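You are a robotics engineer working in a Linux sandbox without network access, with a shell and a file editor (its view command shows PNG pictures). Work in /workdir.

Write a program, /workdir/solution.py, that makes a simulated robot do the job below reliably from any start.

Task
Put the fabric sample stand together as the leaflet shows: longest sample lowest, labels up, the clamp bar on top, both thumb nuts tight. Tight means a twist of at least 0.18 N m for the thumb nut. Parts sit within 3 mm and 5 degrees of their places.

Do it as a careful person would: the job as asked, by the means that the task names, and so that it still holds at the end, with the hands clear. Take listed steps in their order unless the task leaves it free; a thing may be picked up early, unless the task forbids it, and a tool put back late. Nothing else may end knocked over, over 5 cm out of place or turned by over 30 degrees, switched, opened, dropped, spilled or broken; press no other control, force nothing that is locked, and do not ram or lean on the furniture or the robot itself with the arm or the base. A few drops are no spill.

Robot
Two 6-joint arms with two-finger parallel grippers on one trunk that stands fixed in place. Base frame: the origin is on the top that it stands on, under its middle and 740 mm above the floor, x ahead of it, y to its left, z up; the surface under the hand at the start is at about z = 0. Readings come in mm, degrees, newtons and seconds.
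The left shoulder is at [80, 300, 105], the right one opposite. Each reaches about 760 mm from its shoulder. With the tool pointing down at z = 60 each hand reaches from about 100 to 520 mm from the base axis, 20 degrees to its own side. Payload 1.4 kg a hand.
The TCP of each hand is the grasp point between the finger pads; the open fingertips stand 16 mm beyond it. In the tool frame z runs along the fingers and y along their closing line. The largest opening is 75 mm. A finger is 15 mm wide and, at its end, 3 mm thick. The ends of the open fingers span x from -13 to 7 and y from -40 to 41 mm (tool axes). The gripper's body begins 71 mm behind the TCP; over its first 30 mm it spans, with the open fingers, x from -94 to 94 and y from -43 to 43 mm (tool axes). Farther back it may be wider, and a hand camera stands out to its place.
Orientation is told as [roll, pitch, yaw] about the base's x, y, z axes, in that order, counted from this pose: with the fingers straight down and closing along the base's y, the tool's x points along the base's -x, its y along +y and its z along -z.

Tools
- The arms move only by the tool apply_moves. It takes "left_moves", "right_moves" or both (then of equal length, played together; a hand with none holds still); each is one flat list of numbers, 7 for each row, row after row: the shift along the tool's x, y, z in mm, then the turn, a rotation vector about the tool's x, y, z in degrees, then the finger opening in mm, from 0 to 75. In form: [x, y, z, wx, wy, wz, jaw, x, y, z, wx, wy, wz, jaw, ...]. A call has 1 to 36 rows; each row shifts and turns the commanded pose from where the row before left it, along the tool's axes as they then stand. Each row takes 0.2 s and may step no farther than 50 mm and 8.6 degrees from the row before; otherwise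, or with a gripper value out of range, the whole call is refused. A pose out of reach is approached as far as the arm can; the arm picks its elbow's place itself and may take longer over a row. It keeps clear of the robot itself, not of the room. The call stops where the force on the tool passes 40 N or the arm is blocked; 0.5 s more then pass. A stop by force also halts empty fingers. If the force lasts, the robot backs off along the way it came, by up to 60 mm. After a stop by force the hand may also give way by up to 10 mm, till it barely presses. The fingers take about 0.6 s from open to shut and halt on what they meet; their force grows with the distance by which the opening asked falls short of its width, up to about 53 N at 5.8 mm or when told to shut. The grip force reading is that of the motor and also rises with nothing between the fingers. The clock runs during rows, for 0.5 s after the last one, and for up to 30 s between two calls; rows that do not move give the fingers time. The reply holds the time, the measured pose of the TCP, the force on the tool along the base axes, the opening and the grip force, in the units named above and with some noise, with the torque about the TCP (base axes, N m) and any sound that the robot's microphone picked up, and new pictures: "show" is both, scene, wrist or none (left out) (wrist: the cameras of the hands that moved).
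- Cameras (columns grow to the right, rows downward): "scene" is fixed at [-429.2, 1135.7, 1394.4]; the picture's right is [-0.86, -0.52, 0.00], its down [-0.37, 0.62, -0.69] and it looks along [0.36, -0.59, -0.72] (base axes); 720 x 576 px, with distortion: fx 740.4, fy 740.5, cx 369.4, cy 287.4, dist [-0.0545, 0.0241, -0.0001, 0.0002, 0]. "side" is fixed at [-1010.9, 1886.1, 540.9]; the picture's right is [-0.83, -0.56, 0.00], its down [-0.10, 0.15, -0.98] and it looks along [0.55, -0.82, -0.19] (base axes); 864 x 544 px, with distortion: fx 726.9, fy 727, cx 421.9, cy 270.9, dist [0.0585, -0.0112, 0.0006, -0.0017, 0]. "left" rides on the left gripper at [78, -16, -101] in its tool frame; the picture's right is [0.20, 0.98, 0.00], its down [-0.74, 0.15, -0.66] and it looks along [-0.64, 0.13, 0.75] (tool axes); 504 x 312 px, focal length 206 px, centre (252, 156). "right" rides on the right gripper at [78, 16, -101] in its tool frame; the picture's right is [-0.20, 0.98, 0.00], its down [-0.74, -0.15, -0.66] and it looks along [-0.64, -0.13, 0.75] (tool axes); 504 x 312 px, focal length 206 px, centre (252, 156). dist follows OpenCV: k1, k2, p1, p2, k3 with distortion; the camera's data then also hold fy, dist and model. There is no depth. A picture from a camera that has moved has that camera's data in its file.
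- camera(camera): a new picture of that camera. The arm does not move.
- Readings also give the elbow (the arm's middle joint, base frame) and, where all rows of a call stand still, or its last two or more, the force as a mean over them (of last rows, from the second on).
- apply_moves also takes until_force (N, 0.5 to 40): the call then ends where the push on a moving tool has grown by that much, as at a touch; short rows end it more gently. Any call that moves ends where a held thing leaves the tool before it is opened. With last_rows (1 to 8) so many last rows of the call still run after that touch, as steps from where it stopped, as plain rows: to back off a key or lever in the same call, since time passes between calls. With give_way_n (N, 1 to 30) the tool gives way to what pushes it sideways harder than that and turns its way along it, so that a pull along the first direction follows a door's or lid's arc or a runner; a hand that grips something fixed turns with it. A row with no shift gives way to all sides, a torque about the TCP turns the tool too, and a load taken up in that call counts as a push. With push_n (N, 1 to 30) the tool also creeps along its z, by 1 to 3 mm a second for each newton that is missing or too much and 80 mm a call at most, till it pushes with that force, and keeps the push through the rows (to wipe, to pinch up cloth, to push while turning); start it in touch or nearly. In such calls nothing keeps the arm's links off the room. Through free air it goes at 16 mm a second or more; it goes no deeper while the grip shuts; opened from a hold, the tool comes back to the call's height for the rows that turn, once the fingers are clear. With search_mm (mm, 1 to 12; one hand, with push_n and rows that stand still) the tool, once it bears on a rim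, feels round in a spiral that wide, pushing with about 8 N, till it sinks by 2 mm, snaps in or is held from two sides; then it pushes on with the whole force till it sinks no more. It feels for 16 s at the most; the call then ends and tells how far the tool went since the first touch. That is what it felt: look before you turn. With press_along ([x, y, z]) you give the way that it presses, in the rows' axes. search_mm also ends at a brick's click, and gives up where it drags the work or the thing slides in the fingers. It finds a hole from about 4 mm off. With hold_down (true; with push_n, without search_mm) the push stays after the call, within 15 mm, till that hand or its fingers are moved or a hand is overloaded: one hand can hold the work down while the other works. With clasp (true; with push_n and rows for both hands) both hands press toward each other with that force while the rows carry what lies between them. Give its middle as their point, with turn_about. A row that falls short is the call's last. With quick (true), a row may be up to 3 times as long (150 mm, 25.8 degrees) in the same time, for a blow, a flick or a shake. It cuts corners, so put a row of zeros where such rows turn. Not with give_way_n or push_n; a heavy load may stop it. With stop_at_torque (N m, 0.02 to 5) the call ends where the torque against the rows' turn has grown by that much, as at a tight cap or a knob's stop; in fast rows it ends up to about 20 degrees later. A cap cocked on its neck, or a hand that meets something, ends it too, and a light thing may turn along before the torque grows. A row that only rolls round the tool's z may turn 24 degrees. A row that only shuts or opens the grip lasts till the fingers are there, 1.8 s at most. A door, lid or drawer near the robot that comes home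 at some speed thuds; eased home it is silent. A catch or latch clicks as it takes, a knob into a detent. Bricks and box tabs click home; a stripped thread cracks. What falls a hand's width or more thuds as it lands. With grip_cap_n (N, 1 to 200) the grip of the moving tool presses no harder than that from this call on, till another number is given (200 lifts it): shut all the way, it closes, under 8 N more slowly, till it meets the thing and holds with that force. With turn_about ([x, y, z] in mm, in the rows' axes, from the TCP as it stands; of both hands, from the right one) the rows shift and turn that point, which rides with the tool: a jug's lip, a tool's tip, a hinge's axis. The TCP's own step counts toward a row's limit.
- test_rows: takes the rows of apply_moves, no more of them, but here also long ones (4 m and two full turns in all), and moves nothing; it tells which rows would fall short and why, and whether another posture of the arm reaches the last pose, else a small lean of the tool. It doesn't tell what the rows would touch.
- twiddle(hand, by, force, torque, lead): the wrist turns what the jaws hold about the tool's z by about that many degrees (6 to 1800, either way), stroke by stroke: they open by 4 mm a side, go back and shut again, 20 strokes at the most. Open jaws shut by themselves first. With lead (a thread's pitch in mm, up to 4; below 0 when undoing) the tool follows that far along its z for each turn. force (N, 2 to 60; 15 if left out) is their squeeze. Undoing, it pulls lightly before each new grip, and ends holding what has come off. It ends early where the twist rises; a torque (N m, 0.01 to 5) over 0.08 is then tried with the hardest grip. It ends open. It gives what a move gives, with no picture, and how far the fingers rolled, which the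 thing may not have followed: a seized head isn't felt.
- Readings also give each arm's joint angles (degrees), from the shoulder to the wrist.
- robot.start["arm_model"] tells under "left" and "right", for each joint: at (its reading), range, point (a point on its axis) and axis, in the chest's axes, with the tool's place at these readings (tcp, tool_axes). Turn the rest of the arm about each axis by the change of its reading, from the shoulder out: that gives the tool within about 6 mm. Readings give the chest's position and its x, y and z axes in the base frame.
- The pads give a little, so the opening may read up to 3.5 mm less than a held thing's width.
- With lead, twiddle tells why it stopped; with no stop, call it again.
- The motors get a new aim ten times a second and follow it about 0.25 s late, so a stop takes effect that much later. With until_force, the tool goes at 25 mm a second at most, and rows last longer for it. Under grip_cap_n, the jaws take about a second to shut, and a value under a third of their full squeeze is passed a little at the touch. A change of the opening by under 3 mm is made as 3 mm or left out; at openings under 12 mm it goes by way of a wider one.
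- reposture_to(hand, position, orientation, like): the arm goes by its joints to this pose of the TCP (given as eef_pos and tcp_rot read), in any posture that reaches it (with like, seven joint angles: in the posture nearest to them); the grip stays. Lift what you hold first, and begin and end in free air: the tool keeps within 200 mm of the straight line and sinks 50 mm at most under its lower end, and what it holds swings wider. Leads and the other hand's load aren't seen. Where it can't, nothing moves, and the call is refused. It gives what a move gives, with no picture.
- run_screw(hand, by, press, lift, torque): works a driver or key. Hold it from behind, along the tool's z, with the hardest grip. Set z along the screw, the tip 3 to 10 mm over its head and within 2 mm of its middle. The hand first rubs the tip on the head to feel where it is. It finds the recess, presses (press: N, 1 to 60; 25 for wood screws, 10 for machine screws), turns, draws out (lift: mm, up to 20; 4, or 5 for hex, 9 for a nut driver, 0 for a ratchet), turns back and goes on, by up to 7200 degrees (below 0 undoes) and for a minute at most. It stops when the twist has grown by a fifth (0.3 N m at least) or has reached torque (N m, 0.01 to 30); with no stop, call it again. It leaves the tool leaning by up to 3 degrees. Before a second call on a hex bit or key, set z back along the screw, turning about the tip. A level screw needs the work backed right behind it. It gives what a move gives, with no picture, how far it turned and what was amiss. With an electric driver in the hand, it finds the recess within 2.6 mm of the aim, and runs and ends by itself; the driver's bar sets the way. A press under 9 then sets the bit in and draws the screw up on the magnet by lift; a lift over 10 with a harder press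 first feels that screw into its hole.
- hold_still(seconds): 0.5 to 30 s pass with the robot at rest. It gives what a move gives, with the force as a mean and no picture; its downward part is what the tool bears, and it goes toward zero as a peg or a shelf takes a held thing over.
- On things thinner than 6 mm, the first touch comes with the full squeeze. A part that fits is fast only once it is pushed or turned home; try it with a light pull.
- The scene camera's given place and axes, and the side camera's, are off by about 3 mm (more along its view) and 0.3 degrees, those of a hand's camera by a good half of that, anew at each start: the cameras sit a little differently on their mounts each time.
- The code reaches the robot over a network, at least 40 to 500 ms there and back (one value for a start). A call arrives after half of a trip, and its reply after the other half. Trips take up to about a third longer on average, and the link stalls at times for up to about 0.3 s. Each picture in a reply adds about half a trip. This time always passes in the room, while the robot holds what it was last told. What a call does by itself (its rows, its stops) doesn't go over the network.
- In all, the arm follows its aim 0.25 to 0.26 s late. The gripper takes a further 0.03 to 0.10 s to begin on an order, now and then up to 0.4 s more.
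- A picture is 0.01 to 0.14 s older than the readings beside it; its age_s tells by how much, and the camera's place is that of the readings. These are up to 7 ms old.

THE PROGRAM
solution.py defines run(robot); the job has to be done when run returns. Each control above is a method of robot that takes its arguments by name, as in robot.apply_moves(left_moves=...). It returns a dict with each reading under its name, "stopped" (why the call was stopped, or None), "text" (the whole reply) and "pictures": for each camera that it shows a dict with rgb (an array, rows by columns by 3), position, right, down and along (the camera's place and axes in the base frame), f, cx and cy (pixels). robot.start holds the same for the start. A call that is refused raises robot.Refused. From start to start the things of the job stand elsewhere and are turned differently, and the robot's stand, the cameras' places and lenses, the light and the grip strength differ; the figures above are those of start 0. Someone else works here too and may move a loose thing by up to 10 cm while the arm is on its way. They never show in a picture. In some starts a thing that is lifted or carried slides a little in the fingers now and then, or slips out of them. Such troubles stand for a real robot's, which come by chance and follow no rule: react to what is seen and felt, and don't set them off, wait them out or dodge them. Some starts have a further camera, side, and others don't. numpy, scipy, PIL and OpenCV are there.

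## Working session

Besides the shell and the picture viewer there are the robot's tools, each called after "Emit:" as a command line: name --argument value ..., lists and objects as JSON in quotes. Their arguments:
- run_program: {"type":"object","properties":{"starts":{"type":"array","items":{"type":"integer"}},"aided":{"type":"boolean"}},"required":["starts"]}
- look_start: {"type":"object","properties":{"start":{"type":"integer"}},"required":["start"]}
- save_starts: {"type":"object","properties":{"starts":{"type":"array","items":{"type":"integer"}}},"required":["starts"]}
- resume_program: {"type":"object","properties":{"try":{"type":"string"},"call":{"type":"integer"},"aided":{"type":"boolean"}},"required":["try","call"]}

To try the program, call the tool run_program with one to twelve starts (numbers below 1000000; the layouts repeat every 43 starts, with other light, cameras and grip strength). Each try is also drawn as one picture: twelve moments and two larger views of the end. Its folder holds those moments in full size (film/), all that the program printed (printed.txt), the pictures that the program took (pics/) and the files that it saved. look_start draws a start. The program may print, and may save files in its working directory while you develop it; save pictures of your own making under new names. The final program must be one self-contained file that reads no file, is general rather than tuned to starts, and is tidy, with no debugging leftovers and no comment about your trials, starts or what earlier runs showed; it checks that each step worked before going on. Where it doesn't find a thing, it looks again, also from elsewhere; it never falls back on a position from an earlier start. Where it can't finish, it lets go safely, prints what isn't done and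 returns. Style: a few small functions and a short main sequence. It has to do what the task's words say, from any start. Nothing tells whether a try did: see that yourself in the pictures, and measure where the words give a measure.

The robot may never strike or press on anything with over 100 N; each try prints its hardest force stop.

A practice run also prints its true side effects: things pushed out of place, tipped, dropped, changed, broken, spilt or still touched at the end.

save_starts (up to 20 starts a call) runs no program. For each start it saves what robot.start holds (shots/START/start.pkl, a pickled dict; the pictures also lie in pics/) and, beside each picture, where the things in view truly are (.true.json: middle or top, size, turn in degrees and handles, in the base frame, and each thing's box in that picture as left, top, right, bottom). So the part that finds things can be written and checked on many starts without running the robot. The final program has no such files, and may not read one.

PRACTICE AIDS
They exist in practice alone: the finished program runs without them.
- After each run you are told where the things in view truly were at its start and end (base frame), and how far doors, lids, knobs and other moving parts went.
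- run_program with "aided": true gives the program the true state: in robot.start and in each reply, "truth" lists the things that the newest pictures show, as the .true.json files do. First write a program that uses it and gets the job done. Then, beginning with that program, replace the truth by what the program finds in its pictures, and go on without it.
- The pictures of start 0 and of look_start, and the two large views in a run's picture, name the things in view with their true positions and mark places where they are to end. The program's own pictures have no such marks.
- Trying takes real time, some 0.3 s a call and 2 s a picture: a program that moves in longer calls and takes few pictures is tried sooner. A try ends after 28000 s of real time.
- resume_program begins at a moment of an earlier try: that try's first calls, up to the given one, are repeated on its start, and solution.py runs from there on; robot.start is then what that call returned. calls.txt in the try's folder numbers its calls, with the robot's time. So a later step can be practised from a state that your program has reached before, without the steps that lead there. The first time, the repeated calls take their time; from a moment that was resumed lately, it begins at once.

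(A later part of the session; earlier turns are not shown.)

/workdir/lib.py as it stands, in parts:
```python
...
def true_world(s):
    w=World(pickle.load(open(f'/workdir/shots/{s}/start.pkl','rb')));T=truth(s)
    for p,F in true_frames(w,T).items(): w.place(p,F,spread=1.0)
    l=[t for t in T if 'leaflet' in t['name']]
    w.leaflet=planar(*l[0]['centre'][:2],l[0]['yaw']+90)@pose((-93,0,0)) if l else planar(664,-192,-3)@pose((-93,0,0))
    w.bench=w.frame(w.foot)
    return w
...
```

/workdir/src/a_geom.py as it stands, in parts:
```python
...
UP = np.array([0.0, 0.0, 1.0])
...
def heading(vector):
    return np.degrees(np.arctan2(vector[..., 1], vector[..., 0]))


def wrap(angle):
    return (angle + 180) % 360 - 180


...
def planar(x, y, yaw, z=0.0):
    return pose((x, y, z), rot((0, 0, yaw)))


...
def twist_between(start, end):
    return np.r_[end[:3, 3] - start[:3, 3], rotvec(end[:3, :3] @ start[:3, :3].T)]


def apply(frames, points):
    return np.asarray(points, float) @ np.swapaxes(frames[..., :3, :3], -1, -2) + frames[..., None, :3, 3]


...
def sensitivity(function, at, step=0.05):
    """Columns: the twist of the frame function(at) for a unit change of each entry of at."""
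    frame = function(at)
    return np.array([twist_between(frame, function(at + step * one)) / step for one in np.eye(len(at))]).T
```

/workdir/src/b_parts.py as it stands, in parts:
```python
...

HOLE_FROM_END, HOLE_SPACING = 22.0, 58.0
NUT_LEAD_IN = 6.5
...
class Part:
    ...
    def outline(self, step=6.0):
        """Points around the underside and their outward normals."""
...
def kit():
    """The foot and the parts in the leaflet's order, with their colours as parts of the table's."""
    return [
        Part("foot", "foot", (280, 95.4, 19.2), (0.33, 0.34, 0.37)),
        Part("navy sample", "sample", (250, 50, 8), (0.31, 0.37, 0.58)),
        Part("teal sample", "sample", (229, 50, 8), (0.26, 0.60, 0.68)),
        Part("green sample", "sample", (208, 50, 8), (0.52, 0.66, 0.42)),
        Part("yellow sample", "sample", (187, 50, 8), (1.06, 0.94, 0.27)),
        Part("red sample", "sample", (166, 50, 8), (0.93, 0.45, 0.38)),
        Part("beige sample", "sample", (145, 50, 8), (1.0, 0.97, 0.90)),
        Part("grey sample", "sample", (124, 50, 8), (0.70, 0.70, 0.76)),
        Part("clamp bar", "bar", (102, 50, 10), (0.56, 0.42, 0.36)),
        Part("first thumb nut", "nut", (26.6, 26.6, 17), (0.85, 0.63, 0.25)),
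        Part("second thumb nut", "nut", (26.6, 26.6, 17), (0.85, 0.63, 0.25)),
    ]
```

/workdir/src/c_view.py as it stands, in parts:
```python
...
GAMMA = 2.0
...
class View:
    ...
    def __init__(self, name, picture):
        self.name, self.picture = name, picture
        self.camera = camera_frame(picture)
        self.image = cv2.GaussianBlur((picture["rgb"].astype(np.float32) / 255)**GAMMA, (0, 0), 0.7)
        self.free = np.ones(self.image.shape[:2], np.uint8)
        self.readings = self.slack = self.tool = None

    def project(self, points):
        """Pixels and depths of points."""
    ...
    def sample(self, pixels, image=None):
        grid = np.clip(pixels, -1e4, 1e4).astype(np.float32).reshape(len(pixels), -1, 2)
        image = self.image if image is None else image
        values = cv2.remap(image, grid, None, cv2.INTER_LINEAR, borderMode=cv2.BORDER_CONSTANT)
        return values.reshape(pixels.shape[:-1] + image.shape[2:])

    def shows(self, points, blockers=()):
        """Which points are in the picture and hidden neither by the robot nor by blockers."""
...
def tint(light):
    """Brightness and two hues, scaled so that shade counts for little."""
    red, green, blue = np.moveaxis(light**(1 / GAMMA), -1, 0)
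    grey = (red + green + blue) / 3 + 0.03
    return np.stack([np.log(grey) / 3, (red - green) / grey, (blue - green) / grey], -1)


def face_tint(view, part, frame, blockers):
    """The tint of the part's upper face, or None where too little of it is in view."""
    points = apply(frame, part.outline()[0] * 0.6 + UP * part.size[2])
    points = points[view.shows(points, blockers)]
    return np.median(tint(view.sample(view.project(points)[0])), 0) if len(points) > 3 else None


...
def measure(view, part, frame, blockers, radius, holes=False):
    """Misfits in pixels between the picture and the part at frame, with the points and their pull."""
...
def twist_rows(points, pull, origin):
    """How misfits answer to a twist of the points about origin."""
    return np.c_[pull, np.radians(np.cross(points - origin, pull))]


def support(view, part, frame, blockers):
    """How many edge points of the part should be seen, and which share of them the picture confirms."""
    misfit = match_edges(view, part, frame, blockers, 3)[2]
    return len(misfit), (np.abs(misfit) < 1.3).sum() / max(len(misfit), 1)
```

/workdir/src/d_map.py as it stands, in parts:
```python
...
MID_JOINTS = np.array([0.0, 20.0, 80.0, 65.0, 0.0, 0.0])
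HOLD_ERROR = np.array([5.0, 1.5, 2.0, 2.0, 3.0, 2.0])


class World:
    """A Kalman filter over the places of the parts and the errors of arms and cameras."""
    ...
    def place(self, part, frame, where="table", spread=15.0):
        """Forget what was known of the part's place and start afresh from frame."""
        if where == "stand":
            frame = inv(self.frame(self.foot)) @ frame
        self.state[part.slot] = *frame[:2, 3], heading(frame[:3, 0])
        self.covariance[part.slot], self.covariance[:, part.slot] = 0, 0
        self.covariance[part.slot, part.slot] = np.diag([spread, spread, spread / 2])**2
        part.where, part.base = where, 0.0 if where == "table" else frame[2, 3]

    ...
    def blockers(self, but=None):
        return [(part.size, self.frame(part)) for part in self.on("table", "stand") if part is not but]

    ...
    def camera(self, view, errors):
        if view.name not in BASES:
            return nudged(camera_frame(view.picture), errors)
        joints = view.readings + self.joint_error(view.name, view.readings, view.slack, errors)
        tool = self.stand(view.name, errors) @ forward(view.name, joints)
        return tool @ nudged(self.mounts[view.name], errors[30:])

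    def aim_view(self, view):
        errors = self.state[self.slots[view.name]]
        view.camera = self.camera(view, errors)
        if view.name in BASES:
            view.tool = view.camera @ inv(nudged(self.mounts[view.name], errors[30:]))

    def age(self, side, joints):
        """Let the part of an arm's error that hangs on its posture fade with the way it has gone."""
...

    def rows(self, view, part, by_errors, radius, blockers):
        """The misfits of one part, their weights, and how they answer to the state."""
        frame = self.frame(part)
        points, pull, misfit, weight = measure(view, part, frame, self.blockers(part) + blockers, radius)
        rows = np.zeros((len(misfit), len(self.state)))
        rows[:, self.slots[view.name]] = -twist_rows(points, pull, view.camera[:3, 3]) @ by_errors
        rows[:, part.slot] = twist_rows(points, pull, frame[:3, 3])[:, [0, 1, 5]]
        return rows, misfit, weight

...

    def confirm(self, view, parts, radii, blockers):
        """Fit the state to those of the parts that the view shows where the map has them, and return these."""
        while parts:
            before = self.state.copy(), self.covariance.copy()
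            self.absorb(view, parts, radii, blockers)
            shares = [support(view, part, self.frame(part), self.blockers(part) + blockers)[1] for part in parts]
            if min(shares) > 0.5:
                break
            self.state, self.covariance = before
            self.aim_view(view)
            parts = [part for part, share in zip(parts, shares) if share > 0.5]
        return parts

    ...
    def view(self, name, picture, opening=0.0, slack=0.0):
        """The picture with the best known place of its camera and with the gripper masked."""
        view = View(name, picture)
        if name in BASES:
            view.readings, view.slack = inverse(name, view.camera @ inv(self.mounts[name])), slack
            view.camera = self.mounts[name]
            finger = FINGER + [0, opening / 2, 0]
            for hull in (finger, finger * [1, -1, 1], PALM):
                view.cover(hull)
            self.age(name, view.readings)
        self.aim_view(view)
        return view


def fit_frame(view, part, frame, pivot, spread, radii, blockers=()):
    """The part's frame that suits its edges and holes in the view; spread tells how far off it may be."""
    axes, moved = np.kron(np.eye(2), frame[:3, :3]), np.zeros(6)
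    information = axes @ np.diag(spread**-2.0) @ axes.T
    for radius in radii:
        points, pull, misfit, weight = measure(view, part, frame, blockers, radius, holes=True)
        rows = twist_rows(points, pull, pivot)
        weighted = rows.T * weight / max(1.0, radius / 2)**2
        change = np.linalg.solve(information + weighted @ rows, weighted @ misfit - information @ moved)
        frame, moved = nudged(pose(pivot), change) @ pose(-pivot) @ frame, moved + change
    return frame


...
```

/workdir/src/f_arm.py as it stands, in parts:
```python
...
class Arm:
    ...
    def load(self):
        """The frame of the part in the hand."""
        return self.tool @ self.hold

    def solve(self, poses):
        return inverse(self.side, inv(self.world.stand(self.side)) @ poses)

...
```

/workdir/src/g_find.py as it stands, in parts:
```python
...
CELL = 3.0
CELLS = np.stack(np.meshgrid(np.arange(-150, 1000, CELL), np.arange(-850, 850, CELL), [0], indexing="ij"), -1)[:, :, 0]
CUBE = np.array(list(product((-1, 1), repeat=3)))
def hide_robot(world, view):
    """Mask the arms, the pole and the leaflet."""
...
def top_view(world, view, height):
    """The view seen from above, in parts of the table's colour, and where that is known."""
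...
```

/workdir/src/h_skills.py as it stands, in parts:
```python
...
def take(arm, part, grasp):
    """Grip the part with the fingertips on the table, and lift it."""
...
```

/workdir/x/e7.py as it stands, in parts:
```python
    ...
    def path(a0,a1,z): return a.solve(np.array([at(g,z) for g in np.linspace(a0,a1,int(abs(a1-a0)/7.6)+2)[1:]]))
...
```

View /workdir/v/m.png

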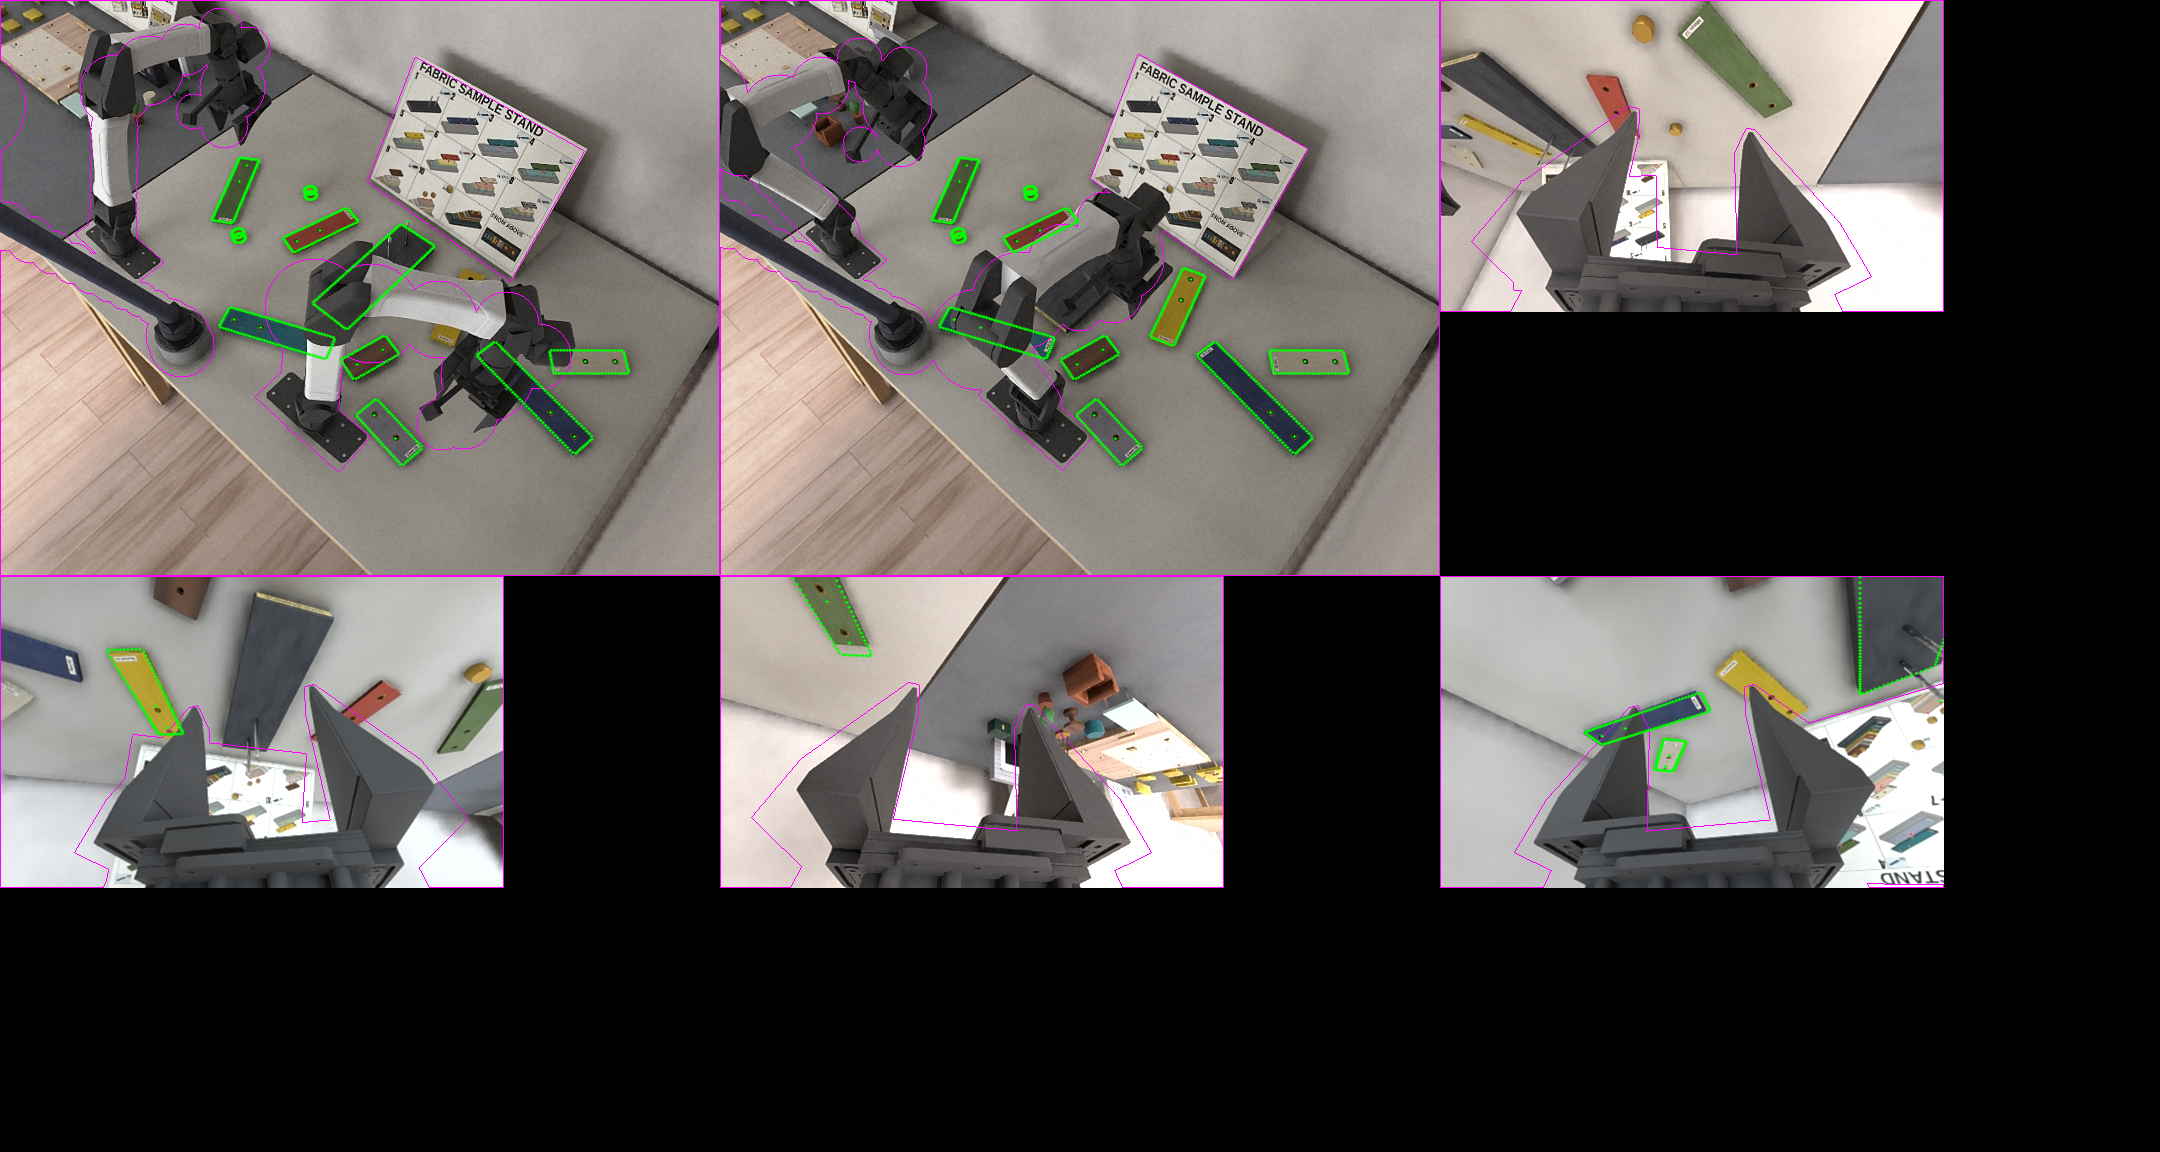

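```bash
cd /workdir && python3 - <<'E'
p='/workdir/src/b_parts.py';s=open(p).read()
for a,b in [("(0.33, 0.34, 0.37)","(0.35, 0.36, 0.385)"),("(0.31, 0.37, 0.58)","(0.30, 0.35, 0.51)"),("(0.26, 0.60, 0.68)","(0.30, 0.60, 0.68)"),("(0.52, 0.66, 0.42)","(0.50, 0.60, 0.42)"),("(1.06, 0.94, 0.27)","(1.02, 0.89, 0.29)"),("(0.93, 0.45, 0.38)","(0.87, 0.43, 0.365)"),("(1.0, 0.97, 0.90)","(0.97, 0.93, 0.87)"),("(0.70, 0.70, 0.76)","(0.67, 0.675, 0.74)"),("(0.56, 0.42, 0.36)","(0.50, 0.37, 0.31)"),("(0.85, 0.63, 0.25)","(0.80, 0.63, 0.30)")]:
    s=s.replace(a,b)
s=s.replace("HOLE_FROM_END, HOLE_SPACING = 22.0, 58.0","HOLE_FROM_END, HOLE_SPACING, LABEL_FROM_END = 22.0, 58.0, 10.0")
open(p,'w').write(s)
p='/workdir/src/d_map.py';s=open(p).read()
old=s[s.index('    def rows(self'):s.index('    def confirm(self')]
new='''    def rows(self, view, part, points, pull):
        """How the pixels of these points of the part answer to the state."""
        rows = np.zeros((len(points), len(self.state)))
        rows[:, self.slots[view.name]] = -twist_rows(points, pull, view.camera[:3, 3]) @ view.by_errors
        rows[:, part.slot] = twist_rows(points, pull, self.frame(part)[:3, 3])[:, [0, 1, 5]]
        return rows

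    def corner_rows(self, view, part):
        """Corners on the middle of the part's face, in its frame, and how their pixels answer to the state."""
        corners = np.array(list(product((-0.25, 0.25), (-0.5, 0.5), (1,)))) * part.size
        points = apply(self.frame(part), corners).repeat(2, axis=0)
        return corners, self.rows(view, part, points, view.pull(points, np.tile(np.eye(2), (4, 1))))

    def doubt(self, view, part):
        """By how many pixels the part may stand off its expected place in the view."""
        rows = self.corner_rows(view, part)[1]
        return np.sqrt(np.trace(rows @ self.covariance @ rows.T) / 4)

    def sight(self, view, part, frame):
        """Take in that the part shows at frame; if the map can't explain that, the part has been moved."""
        for _ in range(3):
            corners, rows = self.corner_rows(view, part)
            misfit = (view.project(apply(frame, corners))[0] - view.project(apply(self.frame(part), corners))[0]).ravel()
            weights = inv(rows @ self.covariance @ rows.T + 3.0**2 * np.eye(8))
            if part.where == "table" and misfit @ weights @ misfit < 25:
                gain = self.covariance @ rows.T @ weights
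                self.state += gain @ misfit
                self.covariance -= gain @ rows @ self.covariance
                break
            self.place(part, frame, spread=60.0)
        self.aim_view(view)

    def absorb(self, view, parts, radii, blockers):
        """Fit the state to the edges of these parts in the view."""
        prior, information = self.state.copy(), inv(self.covariance)
        for radius in radii:
            total, push = information.copy(), information @ (prior - self.state)
            for part in parts:
                points, pull, misfit, weight = measure(view, part, self.frame(part), self.blockers(part) + blockers, radius)
                rows = self.rows(view, part, points, pull)
                weighted = rows.T * weight / max(1.0, radius / 2)**2
                total, push = total + weighted @ rows, push + weighted @ misfit
            self.state += np.linalg.solve(total, push)
            self.aim_view(view)
        self.covariance = inv(total)

'''
s=s.replace(old,new)
s=s.replace('''            self.age(name, view.readings)
        self.aim_view(view)
''','''            self.age(name, view.readings)
        view.by_errors = sensitivity(lambda errors: self.camera(view, errors), self.state[self.slots[name]])
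        self.aim_view(view)
''')
s=s.replace('''    def confirm(self, view, parts, radii, blockers):''','''    def confirm(self, view, parts, blockers):''').replace("self.absorb(view, parts, radii, blockers)","self.absorb(view, parts, (6, 4, 3, 2, 2), blockers)")
s=s.replace("np.diag([spread, spread, spread / 2])**2","np.diag([spread, spread, min(spread / 2, 10)])**2")
open(p,'w').write(s)
p='/workdir/src/c_view.py';s=open(p).read()
s=s.replace("self.readings = self.slack = self.tool = None","self.readings = self.slack = self.tool = self.by_errors = None")
open(p,'w').write(s)
E
cat >> src/g_find.py <<'E'


def likeness(part, colours):
    """From 1 for the part's own colour down to 0."""
    own = tint(np.array(part.colour)**GAMMA)
    scale = 0.05 + (0.35 if part.kind == "nut" else 0.16) * norm(own)
    return 1 / (1 + (norm((tint(colours**GAMMA) - own) * [0.7, 1, 1], axis=-1) / scale)**4)


def candidates(world, view, part, blockers):
    """Frames where the view has a patch of the part's colour and shape, the best first."""
    colours, known = top_view(world, view, 8.5 if part.kind == "nut" else part.size[2])
    like = (likeness(part, cv2.GaussianBlur(colours, (0, 0), 0.8)) - 0.5) * known
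    cells = 2 * np.argwhere(cv2.blur(like, (5, 5))[::2, ::2] > (0.0 if part.kind != "nut" else 0.01))
    cells = cells[cv2.blur(like, (31, 31))[tuple(cells.T)] != 0]
    for size, frame in blockers:
        cells = cells[(np.abs(apply(inv(frame), CELLS[tuple(cells.T)])[:, :2]) > np.array(size[:2]) / 2 + 5).any(1)]
    rim, normals = part.outline(step=16)
    yaws = np.arange(0, 1 if part.kind == "nut" else 180, 4)
    scores = np.zeros((len(yaws), len(cells)), np.float32)
    for score, yaw in zip(scores, yaws):
        for sign, points in ((1, rim - 6 * normals), (-1, rim + 7 * normals)):
            steps = np.int32((apply(planar(0, 0, yaw), points)[:, :2] / CELL).round()) @ [like.shape[1], 1]
            score += sign * like.take(cells @ [like.shape[1], 1] + steps[:, None], mode="wrap").mean(0)
    best, places = scores.max(0), CELLS[tuple(cells.T)]
    for _ in range(4):
        if len(best) and best.max() > 0.25:
            index = best.argmax()
            yield planar(*places[index, :2], yaws[scores[:, index].argmax()]), best[index]
            best[norm(places - places[index], axis=1) < 30] = 0


def marks(view, part, frame, blockers):
    """How much the sample's face differs from its colour where its holes and its label should be."""
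    places = np.r_[part.holes, [[LABEL_FROM_END - part.size[0] / 2, 0, part.size[2]]]]
    points = apply(frame, (places[:, None] + CUBE * [2.5, 2.5, 0]).reshape(-1, 3))
    contrast = norm(tint(view.sample(view.project(points)[0])) - face_tint(view, part, frame, blockers), axis=1)
    return np.where(view.shows(points, blockers), contrast, np.nan).reshape(3, -1).mean(1)


def right_way_round(view, part, frame, blockers):
    turned = frame @ planar(0, 0, 180)
    if part.kind == "sample":
        evidence = [np.nansum(np.minimum(marks(view, part, way, blockers), 0.2) - 0.05) for way in (frame, turned)]
        return turned if evidence[1] > evidence[0] else frame
    return turned if frame[0, 0] < 0 else frame


def find(world, view, part, blockers):
    """The frame at which the view shows the part, or None."""
    for frame, score in candidates(world, view, part, blockers):
        frame = fit_frame(view, part, frame, frame[:3, 3], FIND_ERROR, (6, 4, 3, 2, 2), blockers, holes=False)
        count, share = support(view, part, frame, blockers)
        if share > 0.6 and count > 0.5 * len(part.outline()[0]) and face_tint(view, part, frame, blockers) is not None:
            return right_way_round(view, part, frame, blockers)
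    return None
E
python3 - <<'E'
p='/workdir/src/d_map.py';s=open(p).read()
s=s.replace("radii, blockers=()):\n    \"\"\"The part's frame that suits","radii, blockers=(), holes=True):\n    \"\"\"The part's frame that suits").replace("radius, holes=True)\n        rows = twist","radius, holes)\n        rows = twist")
s=s.replace("HOLD_ERROR = np.array([5.0, 1.5, 2.0, 2.0, 3.0, 2.0])\n","HOLD_ERROR = np.array([5.0, 1.5, 2.0, 2.0, 3.0, 2.0])\nFIND_ERROR = np.array([8.0, 8.0, 2.0, 0.7, 0.7, 4.0])\n")
open(p,'w').write(s)
E
cat > t/det.py <<'E'
import sys;sys.path.insert(0,'/workdir')
from lib import *
# scene detector against truth: prints misses of well visible parts and false finds
stats={}
def check(tag,w,tw,v):
    for p,q in zip(w.parts[:-1],tw.parts):
        T=[tw.frame(q)] if p.kind!='nut' else [tw.frame(n) for n in tw.parts[-2:]]
        vis=max(v.shows(apply(F,p.outline()[0]+UP*p.size[2])).mean() for F in T)
        t0=time.time();F=find(w,v,p,[]);dt=time.time()-t0
        if F is None: r='miss' if vis>.75 else 'hidden'
        else:
            e=min((twist_between(G,F) for G in T),key=lambda e:norm(e[:2]))
            if p.kind=='nut': e[3:]=0
            if p.kind=='bar': e[5]=min(abs(wrap(heading(F[:3,0])-heading(T[0][:3,0])+k)) for k in (0,180))
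            r='ok' if norm(e[:2])<20 and abs(e[5])<6 else 'flip' if norm(e[:2])<20 else 'FALSE'
        stats.setdefault(p.name,{}).setdefault(r,0);stats[p.name][r]+=1;stats[p.name]['t']=round(stats[p.name].get('t',0)+dt,1)
        if r not in('ok','hidden'):
            c=list(candidates(w,v,p,[]))
            print(tag,p.name,r,'vis',round(vis,2),'true',T[0][:2,3],'found',F is not None and (F[:2,3],np.round(support(v,p,F,[]),2)),[(G[:2,3].tolist(),round(float(s),2)) for G,s in c[:2]])
if __name__=='__main__':
  for s in range(int(sys.argv[1]),int(sys.argv[2])):
    tw=true_world(s);st=pickle.load(open(f'/workdir/shots/{s}/start.pkl','rb'));w=World(st);w.bench,w.leaflet=tw.bench,tw.leaflet
    v=w.view('scene',st['pictures']['scene']);hide_robot(w,v);check(s,w,tw,v)
  for k,x in stats.items(): print(k,x)
E
(python3 t/det.py 0 23 > v/d1.txt & python3 t/det.py 23 46 > v/d2.txt; wait); cut -c1-200 v/d1.txt v/d2.txt
```

```text
0 red sample flip vis 0.73 true [425. 258.] found (array([438.21, 267.19]), array([92.  ,  0.82])) [([438.0, 272.0], 0.57), ([408.0, 272.0], 0.51)]
3 teal sample flip vis 1.0 true [189. 145.] found (array([205.45, 134.26]), array([141.  ,   0.82])) [([204.0, 134.0], 0.78), ([162.0, 140.0], 0.65)]
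7 teal sample flip vis 0.9 true [273. 266.] found (array([259.15, 260.57]), array([117.  ,   0.96])) [([258.0, 266.0], 0.64), ([294.0, 266.0], 0.57)]
8 red sample FALSE vis 0.24 true [430. 248.] found (array([390.21, 245.73]), array([39.  ,  0.87])) [([390.0, 248.0], 0.35), ([420.0, 248.0], 0.26)]
11 teal sample flip vis 1.0 true [294. 278.] found (array([300.35, 279.01]), array([141.  ,   0.82])) [([300.0, 278.0], 0.79), ([258.0, 272.0], 0.65)]
11 red sample flip vis 0.72 true [355. 366.] found (array([361.64, 365.24]), array([83.  ,  0.89])) [([360.0, 362.0], 0.65), ([312.0, 362.0], 0.57)]
12 red sample flip vis 1.0 true [468. 442.] found (array([459.  , 439.92]), array([111.  ,   0.68])) [([456.0, 440.0], 0.77), ([486.0, 446.0], 0.59)]
13 beige sample FALSE vis 0.11 true [ 547. -517.] found (array([ 467.77, -416.79]), array([73.  ,  0.66])) [([474.0, -418.0], 0.3), ([414.0, -418.0], 0.28)]
14 foot FALSE vis 0.25 true [ 365. -180.] found (array([ 388.88, -296.15]), array([80.  ,  0.65])) [([348.0, -244.0], 0.28), ([390.0, -292.0], 0.27)]
14 teal sample flip vis 0.95 true [ 133. -122.] found (array([ 121.75, -111.25]), array([126.  ,   0.62])) [([120.0, -106.0], 0.61), ([132.0, -136.0], 0.52)]
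14 red sample FALSE vis 0.3 true [382.  -3.] found (array([346.85,   3.58]), array([49.  ,  0.86])) [([348.0, 8.0], 0.33), ([378.0, -4.0], 0.3)]
14 first thumb nut FALSE vis 0.5 true [447.  94.] found (array([ 367.99, -376.82]), array([30.  ,  0.67])) [([378.0, -382.0], 0.57), ([330.0, -358.0], 0.54)]
16 navy sample FALSE vis 0.75 true [ 350. -400.] found (array([ 370.18, -414.68]), array([109.  ,   0.94])) [([372.0, -412.0], 0.63), ([300.0, -400.0], 0.57)]
17 navy sample FALSE vis 0.72 true [ 315. -393.] found (array([ 275.86, -390.91]), array([116.  ,   0.91])) [([276.0, -388.0], 0.66), ([336.0, -394.0], 0.64)]
19 red sample flip vis 0.77 true [419. 302.] found (array([438.12, 307.05]), array([90.  ,  0.64])) [([438.0, 308.0], 0.57), ([402.0, 296.0], 0.54)]
22 green sample miss vis 0.88 true [167.  62.] found False [([156.0, 56.0], 0.72), ([186.0, 68.0], 0.67)]
foot {'hidden': 9, 't': 9.1, 'ok': 13, 'FALSE': 1}
navy sample {'ok': 17, 't': 6.7, 'hidden': 4, 'FALSE': 2}
teal sample {'hidden': 6, 't': 6.5, 'ok': 13, 'flip': 4}
green sample {'ok': 18, 't': 6.7, 'hidden': 4, 'miss': 1}
yellow sample {'ok': 15, 't': 5.5, 'hidden': 8}
red sample {'flip': 4, 't': 5.1, 'ok': 15, 'hidden': 2, 'FALSE': 2}
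beige sample {'ok': 13, 't': 5.6, 'hidden': 9, 'FALSE': 1}
grey sample {'ok': 13, 't': 5.0, 'hidden': 10}
clamp bar {'ok': 20, 't': 5.0, 'hidden': 3}
first thumb nut {'ok': 21, 't': 2.9, 'hidden': 1, 'FALSE': 1}
24 green sample flip vis 0.91 true [370. 334.] found (array([355.11, 335.77]), array([127.  ,   0.63])) [([348.0, 338.0], 0.77), ([378.0, 332.0], 0.66)]
25 green sample miss vis 1.0 true [336. 394.] found False [([330.0, 392.0], 0.82), ([354.0, 416.0], 0.66)]
25 beige sample FALSE vis 0.0 true [ 461. -447.] found (array([ 431.79, -111.18]), array([99.  ,  0.64])) [([462.0, -112.0], 0.32), ([432.0, -112.0], 0.32)]
26 yellow sample FALSE vis 0.86 true [ 379. -326.] found (array([ 399.57, -330.3 ]), array([107.  ,   0.81])) [([396.0, -328.0], 0.67), ([354.0, -316.0], 0.6)]
27 grey sample miss vis 1.0 true [ 466. -326.] found False []
27 first thumb nut FALSE vis 0.0 true [284. 163.] found (array([ 518.15, -209.02]), array([30.  ,  0.67])) [([516.0, -238.0], 0.47), ([522.0, -202.0], 0.41)]
28 yellow sample FALSE vis 0.7 true [ 447. -278.] found (array([ 472.89, -280.34]), array([88.  ,  0.67])) [([468.0, -280.0], 0.51), ([438.0, -286.0], 0.48)]
29 foot FALSE vis 0.44 true [315. 170.] found (array([257.57, 181.66]), array([73.  ,  0.93])) [([60.0, 284.0], 0.27), ([258.0, 182.0], 0.26)]
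29 yellow sample FALSE vis 0.29 true [339.  51.] found (array([322.41,  64.86]), array([50.  ,  0.88])) [([318.0, 68.0], 0.3), ([372.0, 44.0], 0.26)]
29 beige sample FALSE vis 0.0 true [ 481. -151.] found (array([635.42, 383.42]), array([81.  ,  0.79])) [([630.0, 386.0], 0.3)]
29 grey sample FALSE vis 0.23 true [ 328. -176.] found (array([ 740.25, -284.02]), array([79.  ,  0.66])) [([744.0, -286.0], 0.27)]
29 clamp bar FALSE vis 0.56 true [  68. -114.] found (array([  47.5 , -136.22]), array([33.  ,  0.64])) [([42.0, -136.0], 0.36), ([60.0, 392.0], 0.31)]
30 red sample flip vis 0.39 true [400. 203.] found (array([414.21, 200.41]), array([41.  ,  0.76])) [([408.0, 230.0], 0.33), ([360.0, 152.0], 0.3)]
30 clamp bar miss vis 1.0 true [ 206. -258.] found False [([210.0, -244.0], 0.48), ([180.0, -226.0], 0.46)]
31 red sample FALSE vis 0.47 true [450. 162.] found (array([468.63, 154.45]), array([46. ,  0.8])) [([468.0, 152.0], 0.34), ([432.0, 164.0], 0.31)]
31 beige sample flip vis 0.59 true [ 433. -452.] found (array([ 423.7 , -455.88]), array([69.  ,  0.87])) [([420.0, -460.0], 0.39), ([390.0, -430.0], 0.36)]
31 first thumb nut FALSE vis 0.3 true [282. 140.] found (array([ 308.37, -208.19]), array([23.  ,  0.78])) [([306.0, -202.0], 0.47), ([282.0, 146.0], 0.33)]
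33 green sample FALSE vis 0.77 true [375. 237.] found (array([405.03, 225.13]), array([88.  ,  0.88])) [([402.0, 230.0], 0.59), ([372.0, 230.0], 0.52)]
33 yellow sample FALSE vis 0.42 true [ 354. -172.] found (array([ 385.09, -187.68]), array([44.  ,  0.64])) [([384.0, -184.0], 0.33), ([36.0, 284.0], 0.26)]
34 yellow sample flip vis 0.7 true [ 513. -209.] found (array([ 529.27, -204.22]), array([77.  ,  0.73])) [([522.0, -202.0], 0.53), ([492.0, -232.0], 0.42)]
35 beige sample FALSE vis 1.0 true [ 576. -252.] found (array([303.21, -69.85]), array([99.  ,  0.61])) [([300.0, -64.0], 0.31), ([270.0, -58.0], 0.29)]
37 beige sample FALSE vis 1.0 true [ 535. -357.] found (array([552.93,  -6.4 ]), array([75.  ,  0.61])) [([552.0, -4.0], 0.3)]
38 navy sample flip vis 1.0 true [ 324. -348.] found (array([ 337.85, -342.14]), array([153.  ,   0.85])) [([348.0, -340.0], 0.64), ([318.0, -334.0], 0.63)]
38 beige sample FALSE vis 0.59 true [ 339. -501.] found (array([ 442.27, -287.02]), array([99.  ,  0.61])) [([438.0, -172.0], 0.33), ([444.0, -286.0], 0.33)]
38 first thumb nut FALSE vis 0.47 true [521. 272.] found (array([ 516.27, -232.49]), array([30. ,  0.7])) [([516.0, -202.0], 0.5), ([522.0, -244.0], 0.46)]
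41 beige sample FALSE vis 0.0 true [ 388. -480.] found (array([706.98,  87.95]), array([86.  ,  0.71])) [([702.0, 86.0], 0.29), ([444.0, -148.0], 0.28)]
42 yellow sample FALSE vis 0.75 true [ 534. -295.] found (array([ 557.24, -302.72]), array([81.  ,  0.84])) [([552.0, -298.0], 0.57), ([522.0, -298.0], 0.5)]
42 red sample flip vis 1.0 true [512. 386.] found (array([517.64, 368.83]), array([96. ,  0.8])) [([516.0, 368.0], 0.75), ([510.0, 398.0], 0.63)]
42 first thumb nut FALSE vis 0.47 true [133. 194.] found (array([ 459.69, -281.37]), array([30.  ,  0.63])) [([456.0, -274.0], 0.48), ([276.0, 236.0], 0.45)]
43 green sample FALSE vis 1.0 true [382. 447.] found (array([367.3 , 463.21]), array([132.  ,   0.66])) [([366.0, 464.0], 0.81), ([390.0, 440.0], 0.63)]
foot {'ok': 10, 't': 8.3, 'hidden': 12, 'FALSE': 1}
navy sample {'ok': 21, 't': 6.5, 'hidden': 1, 'flip': 1}
teal sample {'hidden': 15, 't': 5.5, 'ok': 8}
green sample {'ok': 18, 't': 6.4, 'flip': 1, 'miss': 1, 'FALSE': 2, 'hidden': 1}
yellow sample {'ok': 13, 't': 5.5, 'FALSE': 5, 'hidden': 4, 'flip': 1}
red sample {'ok': 12, 't': 5.7, 'hidden': 8, 'flip': 2, 'FALSE': 1}
beige sample {'hidden': 7, 't': 5.7, 'ok': 9, 'FALSE': 6, 'flip': 1}
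grey sample {'ok': 13, 't': 5.1, 'hidden': 8, 'miss': 1, 'FALSE': 1}
clamp bar {'ok': 19, 't': 5.0, 'FALSE': 1, 'miss': 1, 'hidden': 2}
first thumb nut {'ok': 19, 't': 2.7, 'FALSE': 4}
```

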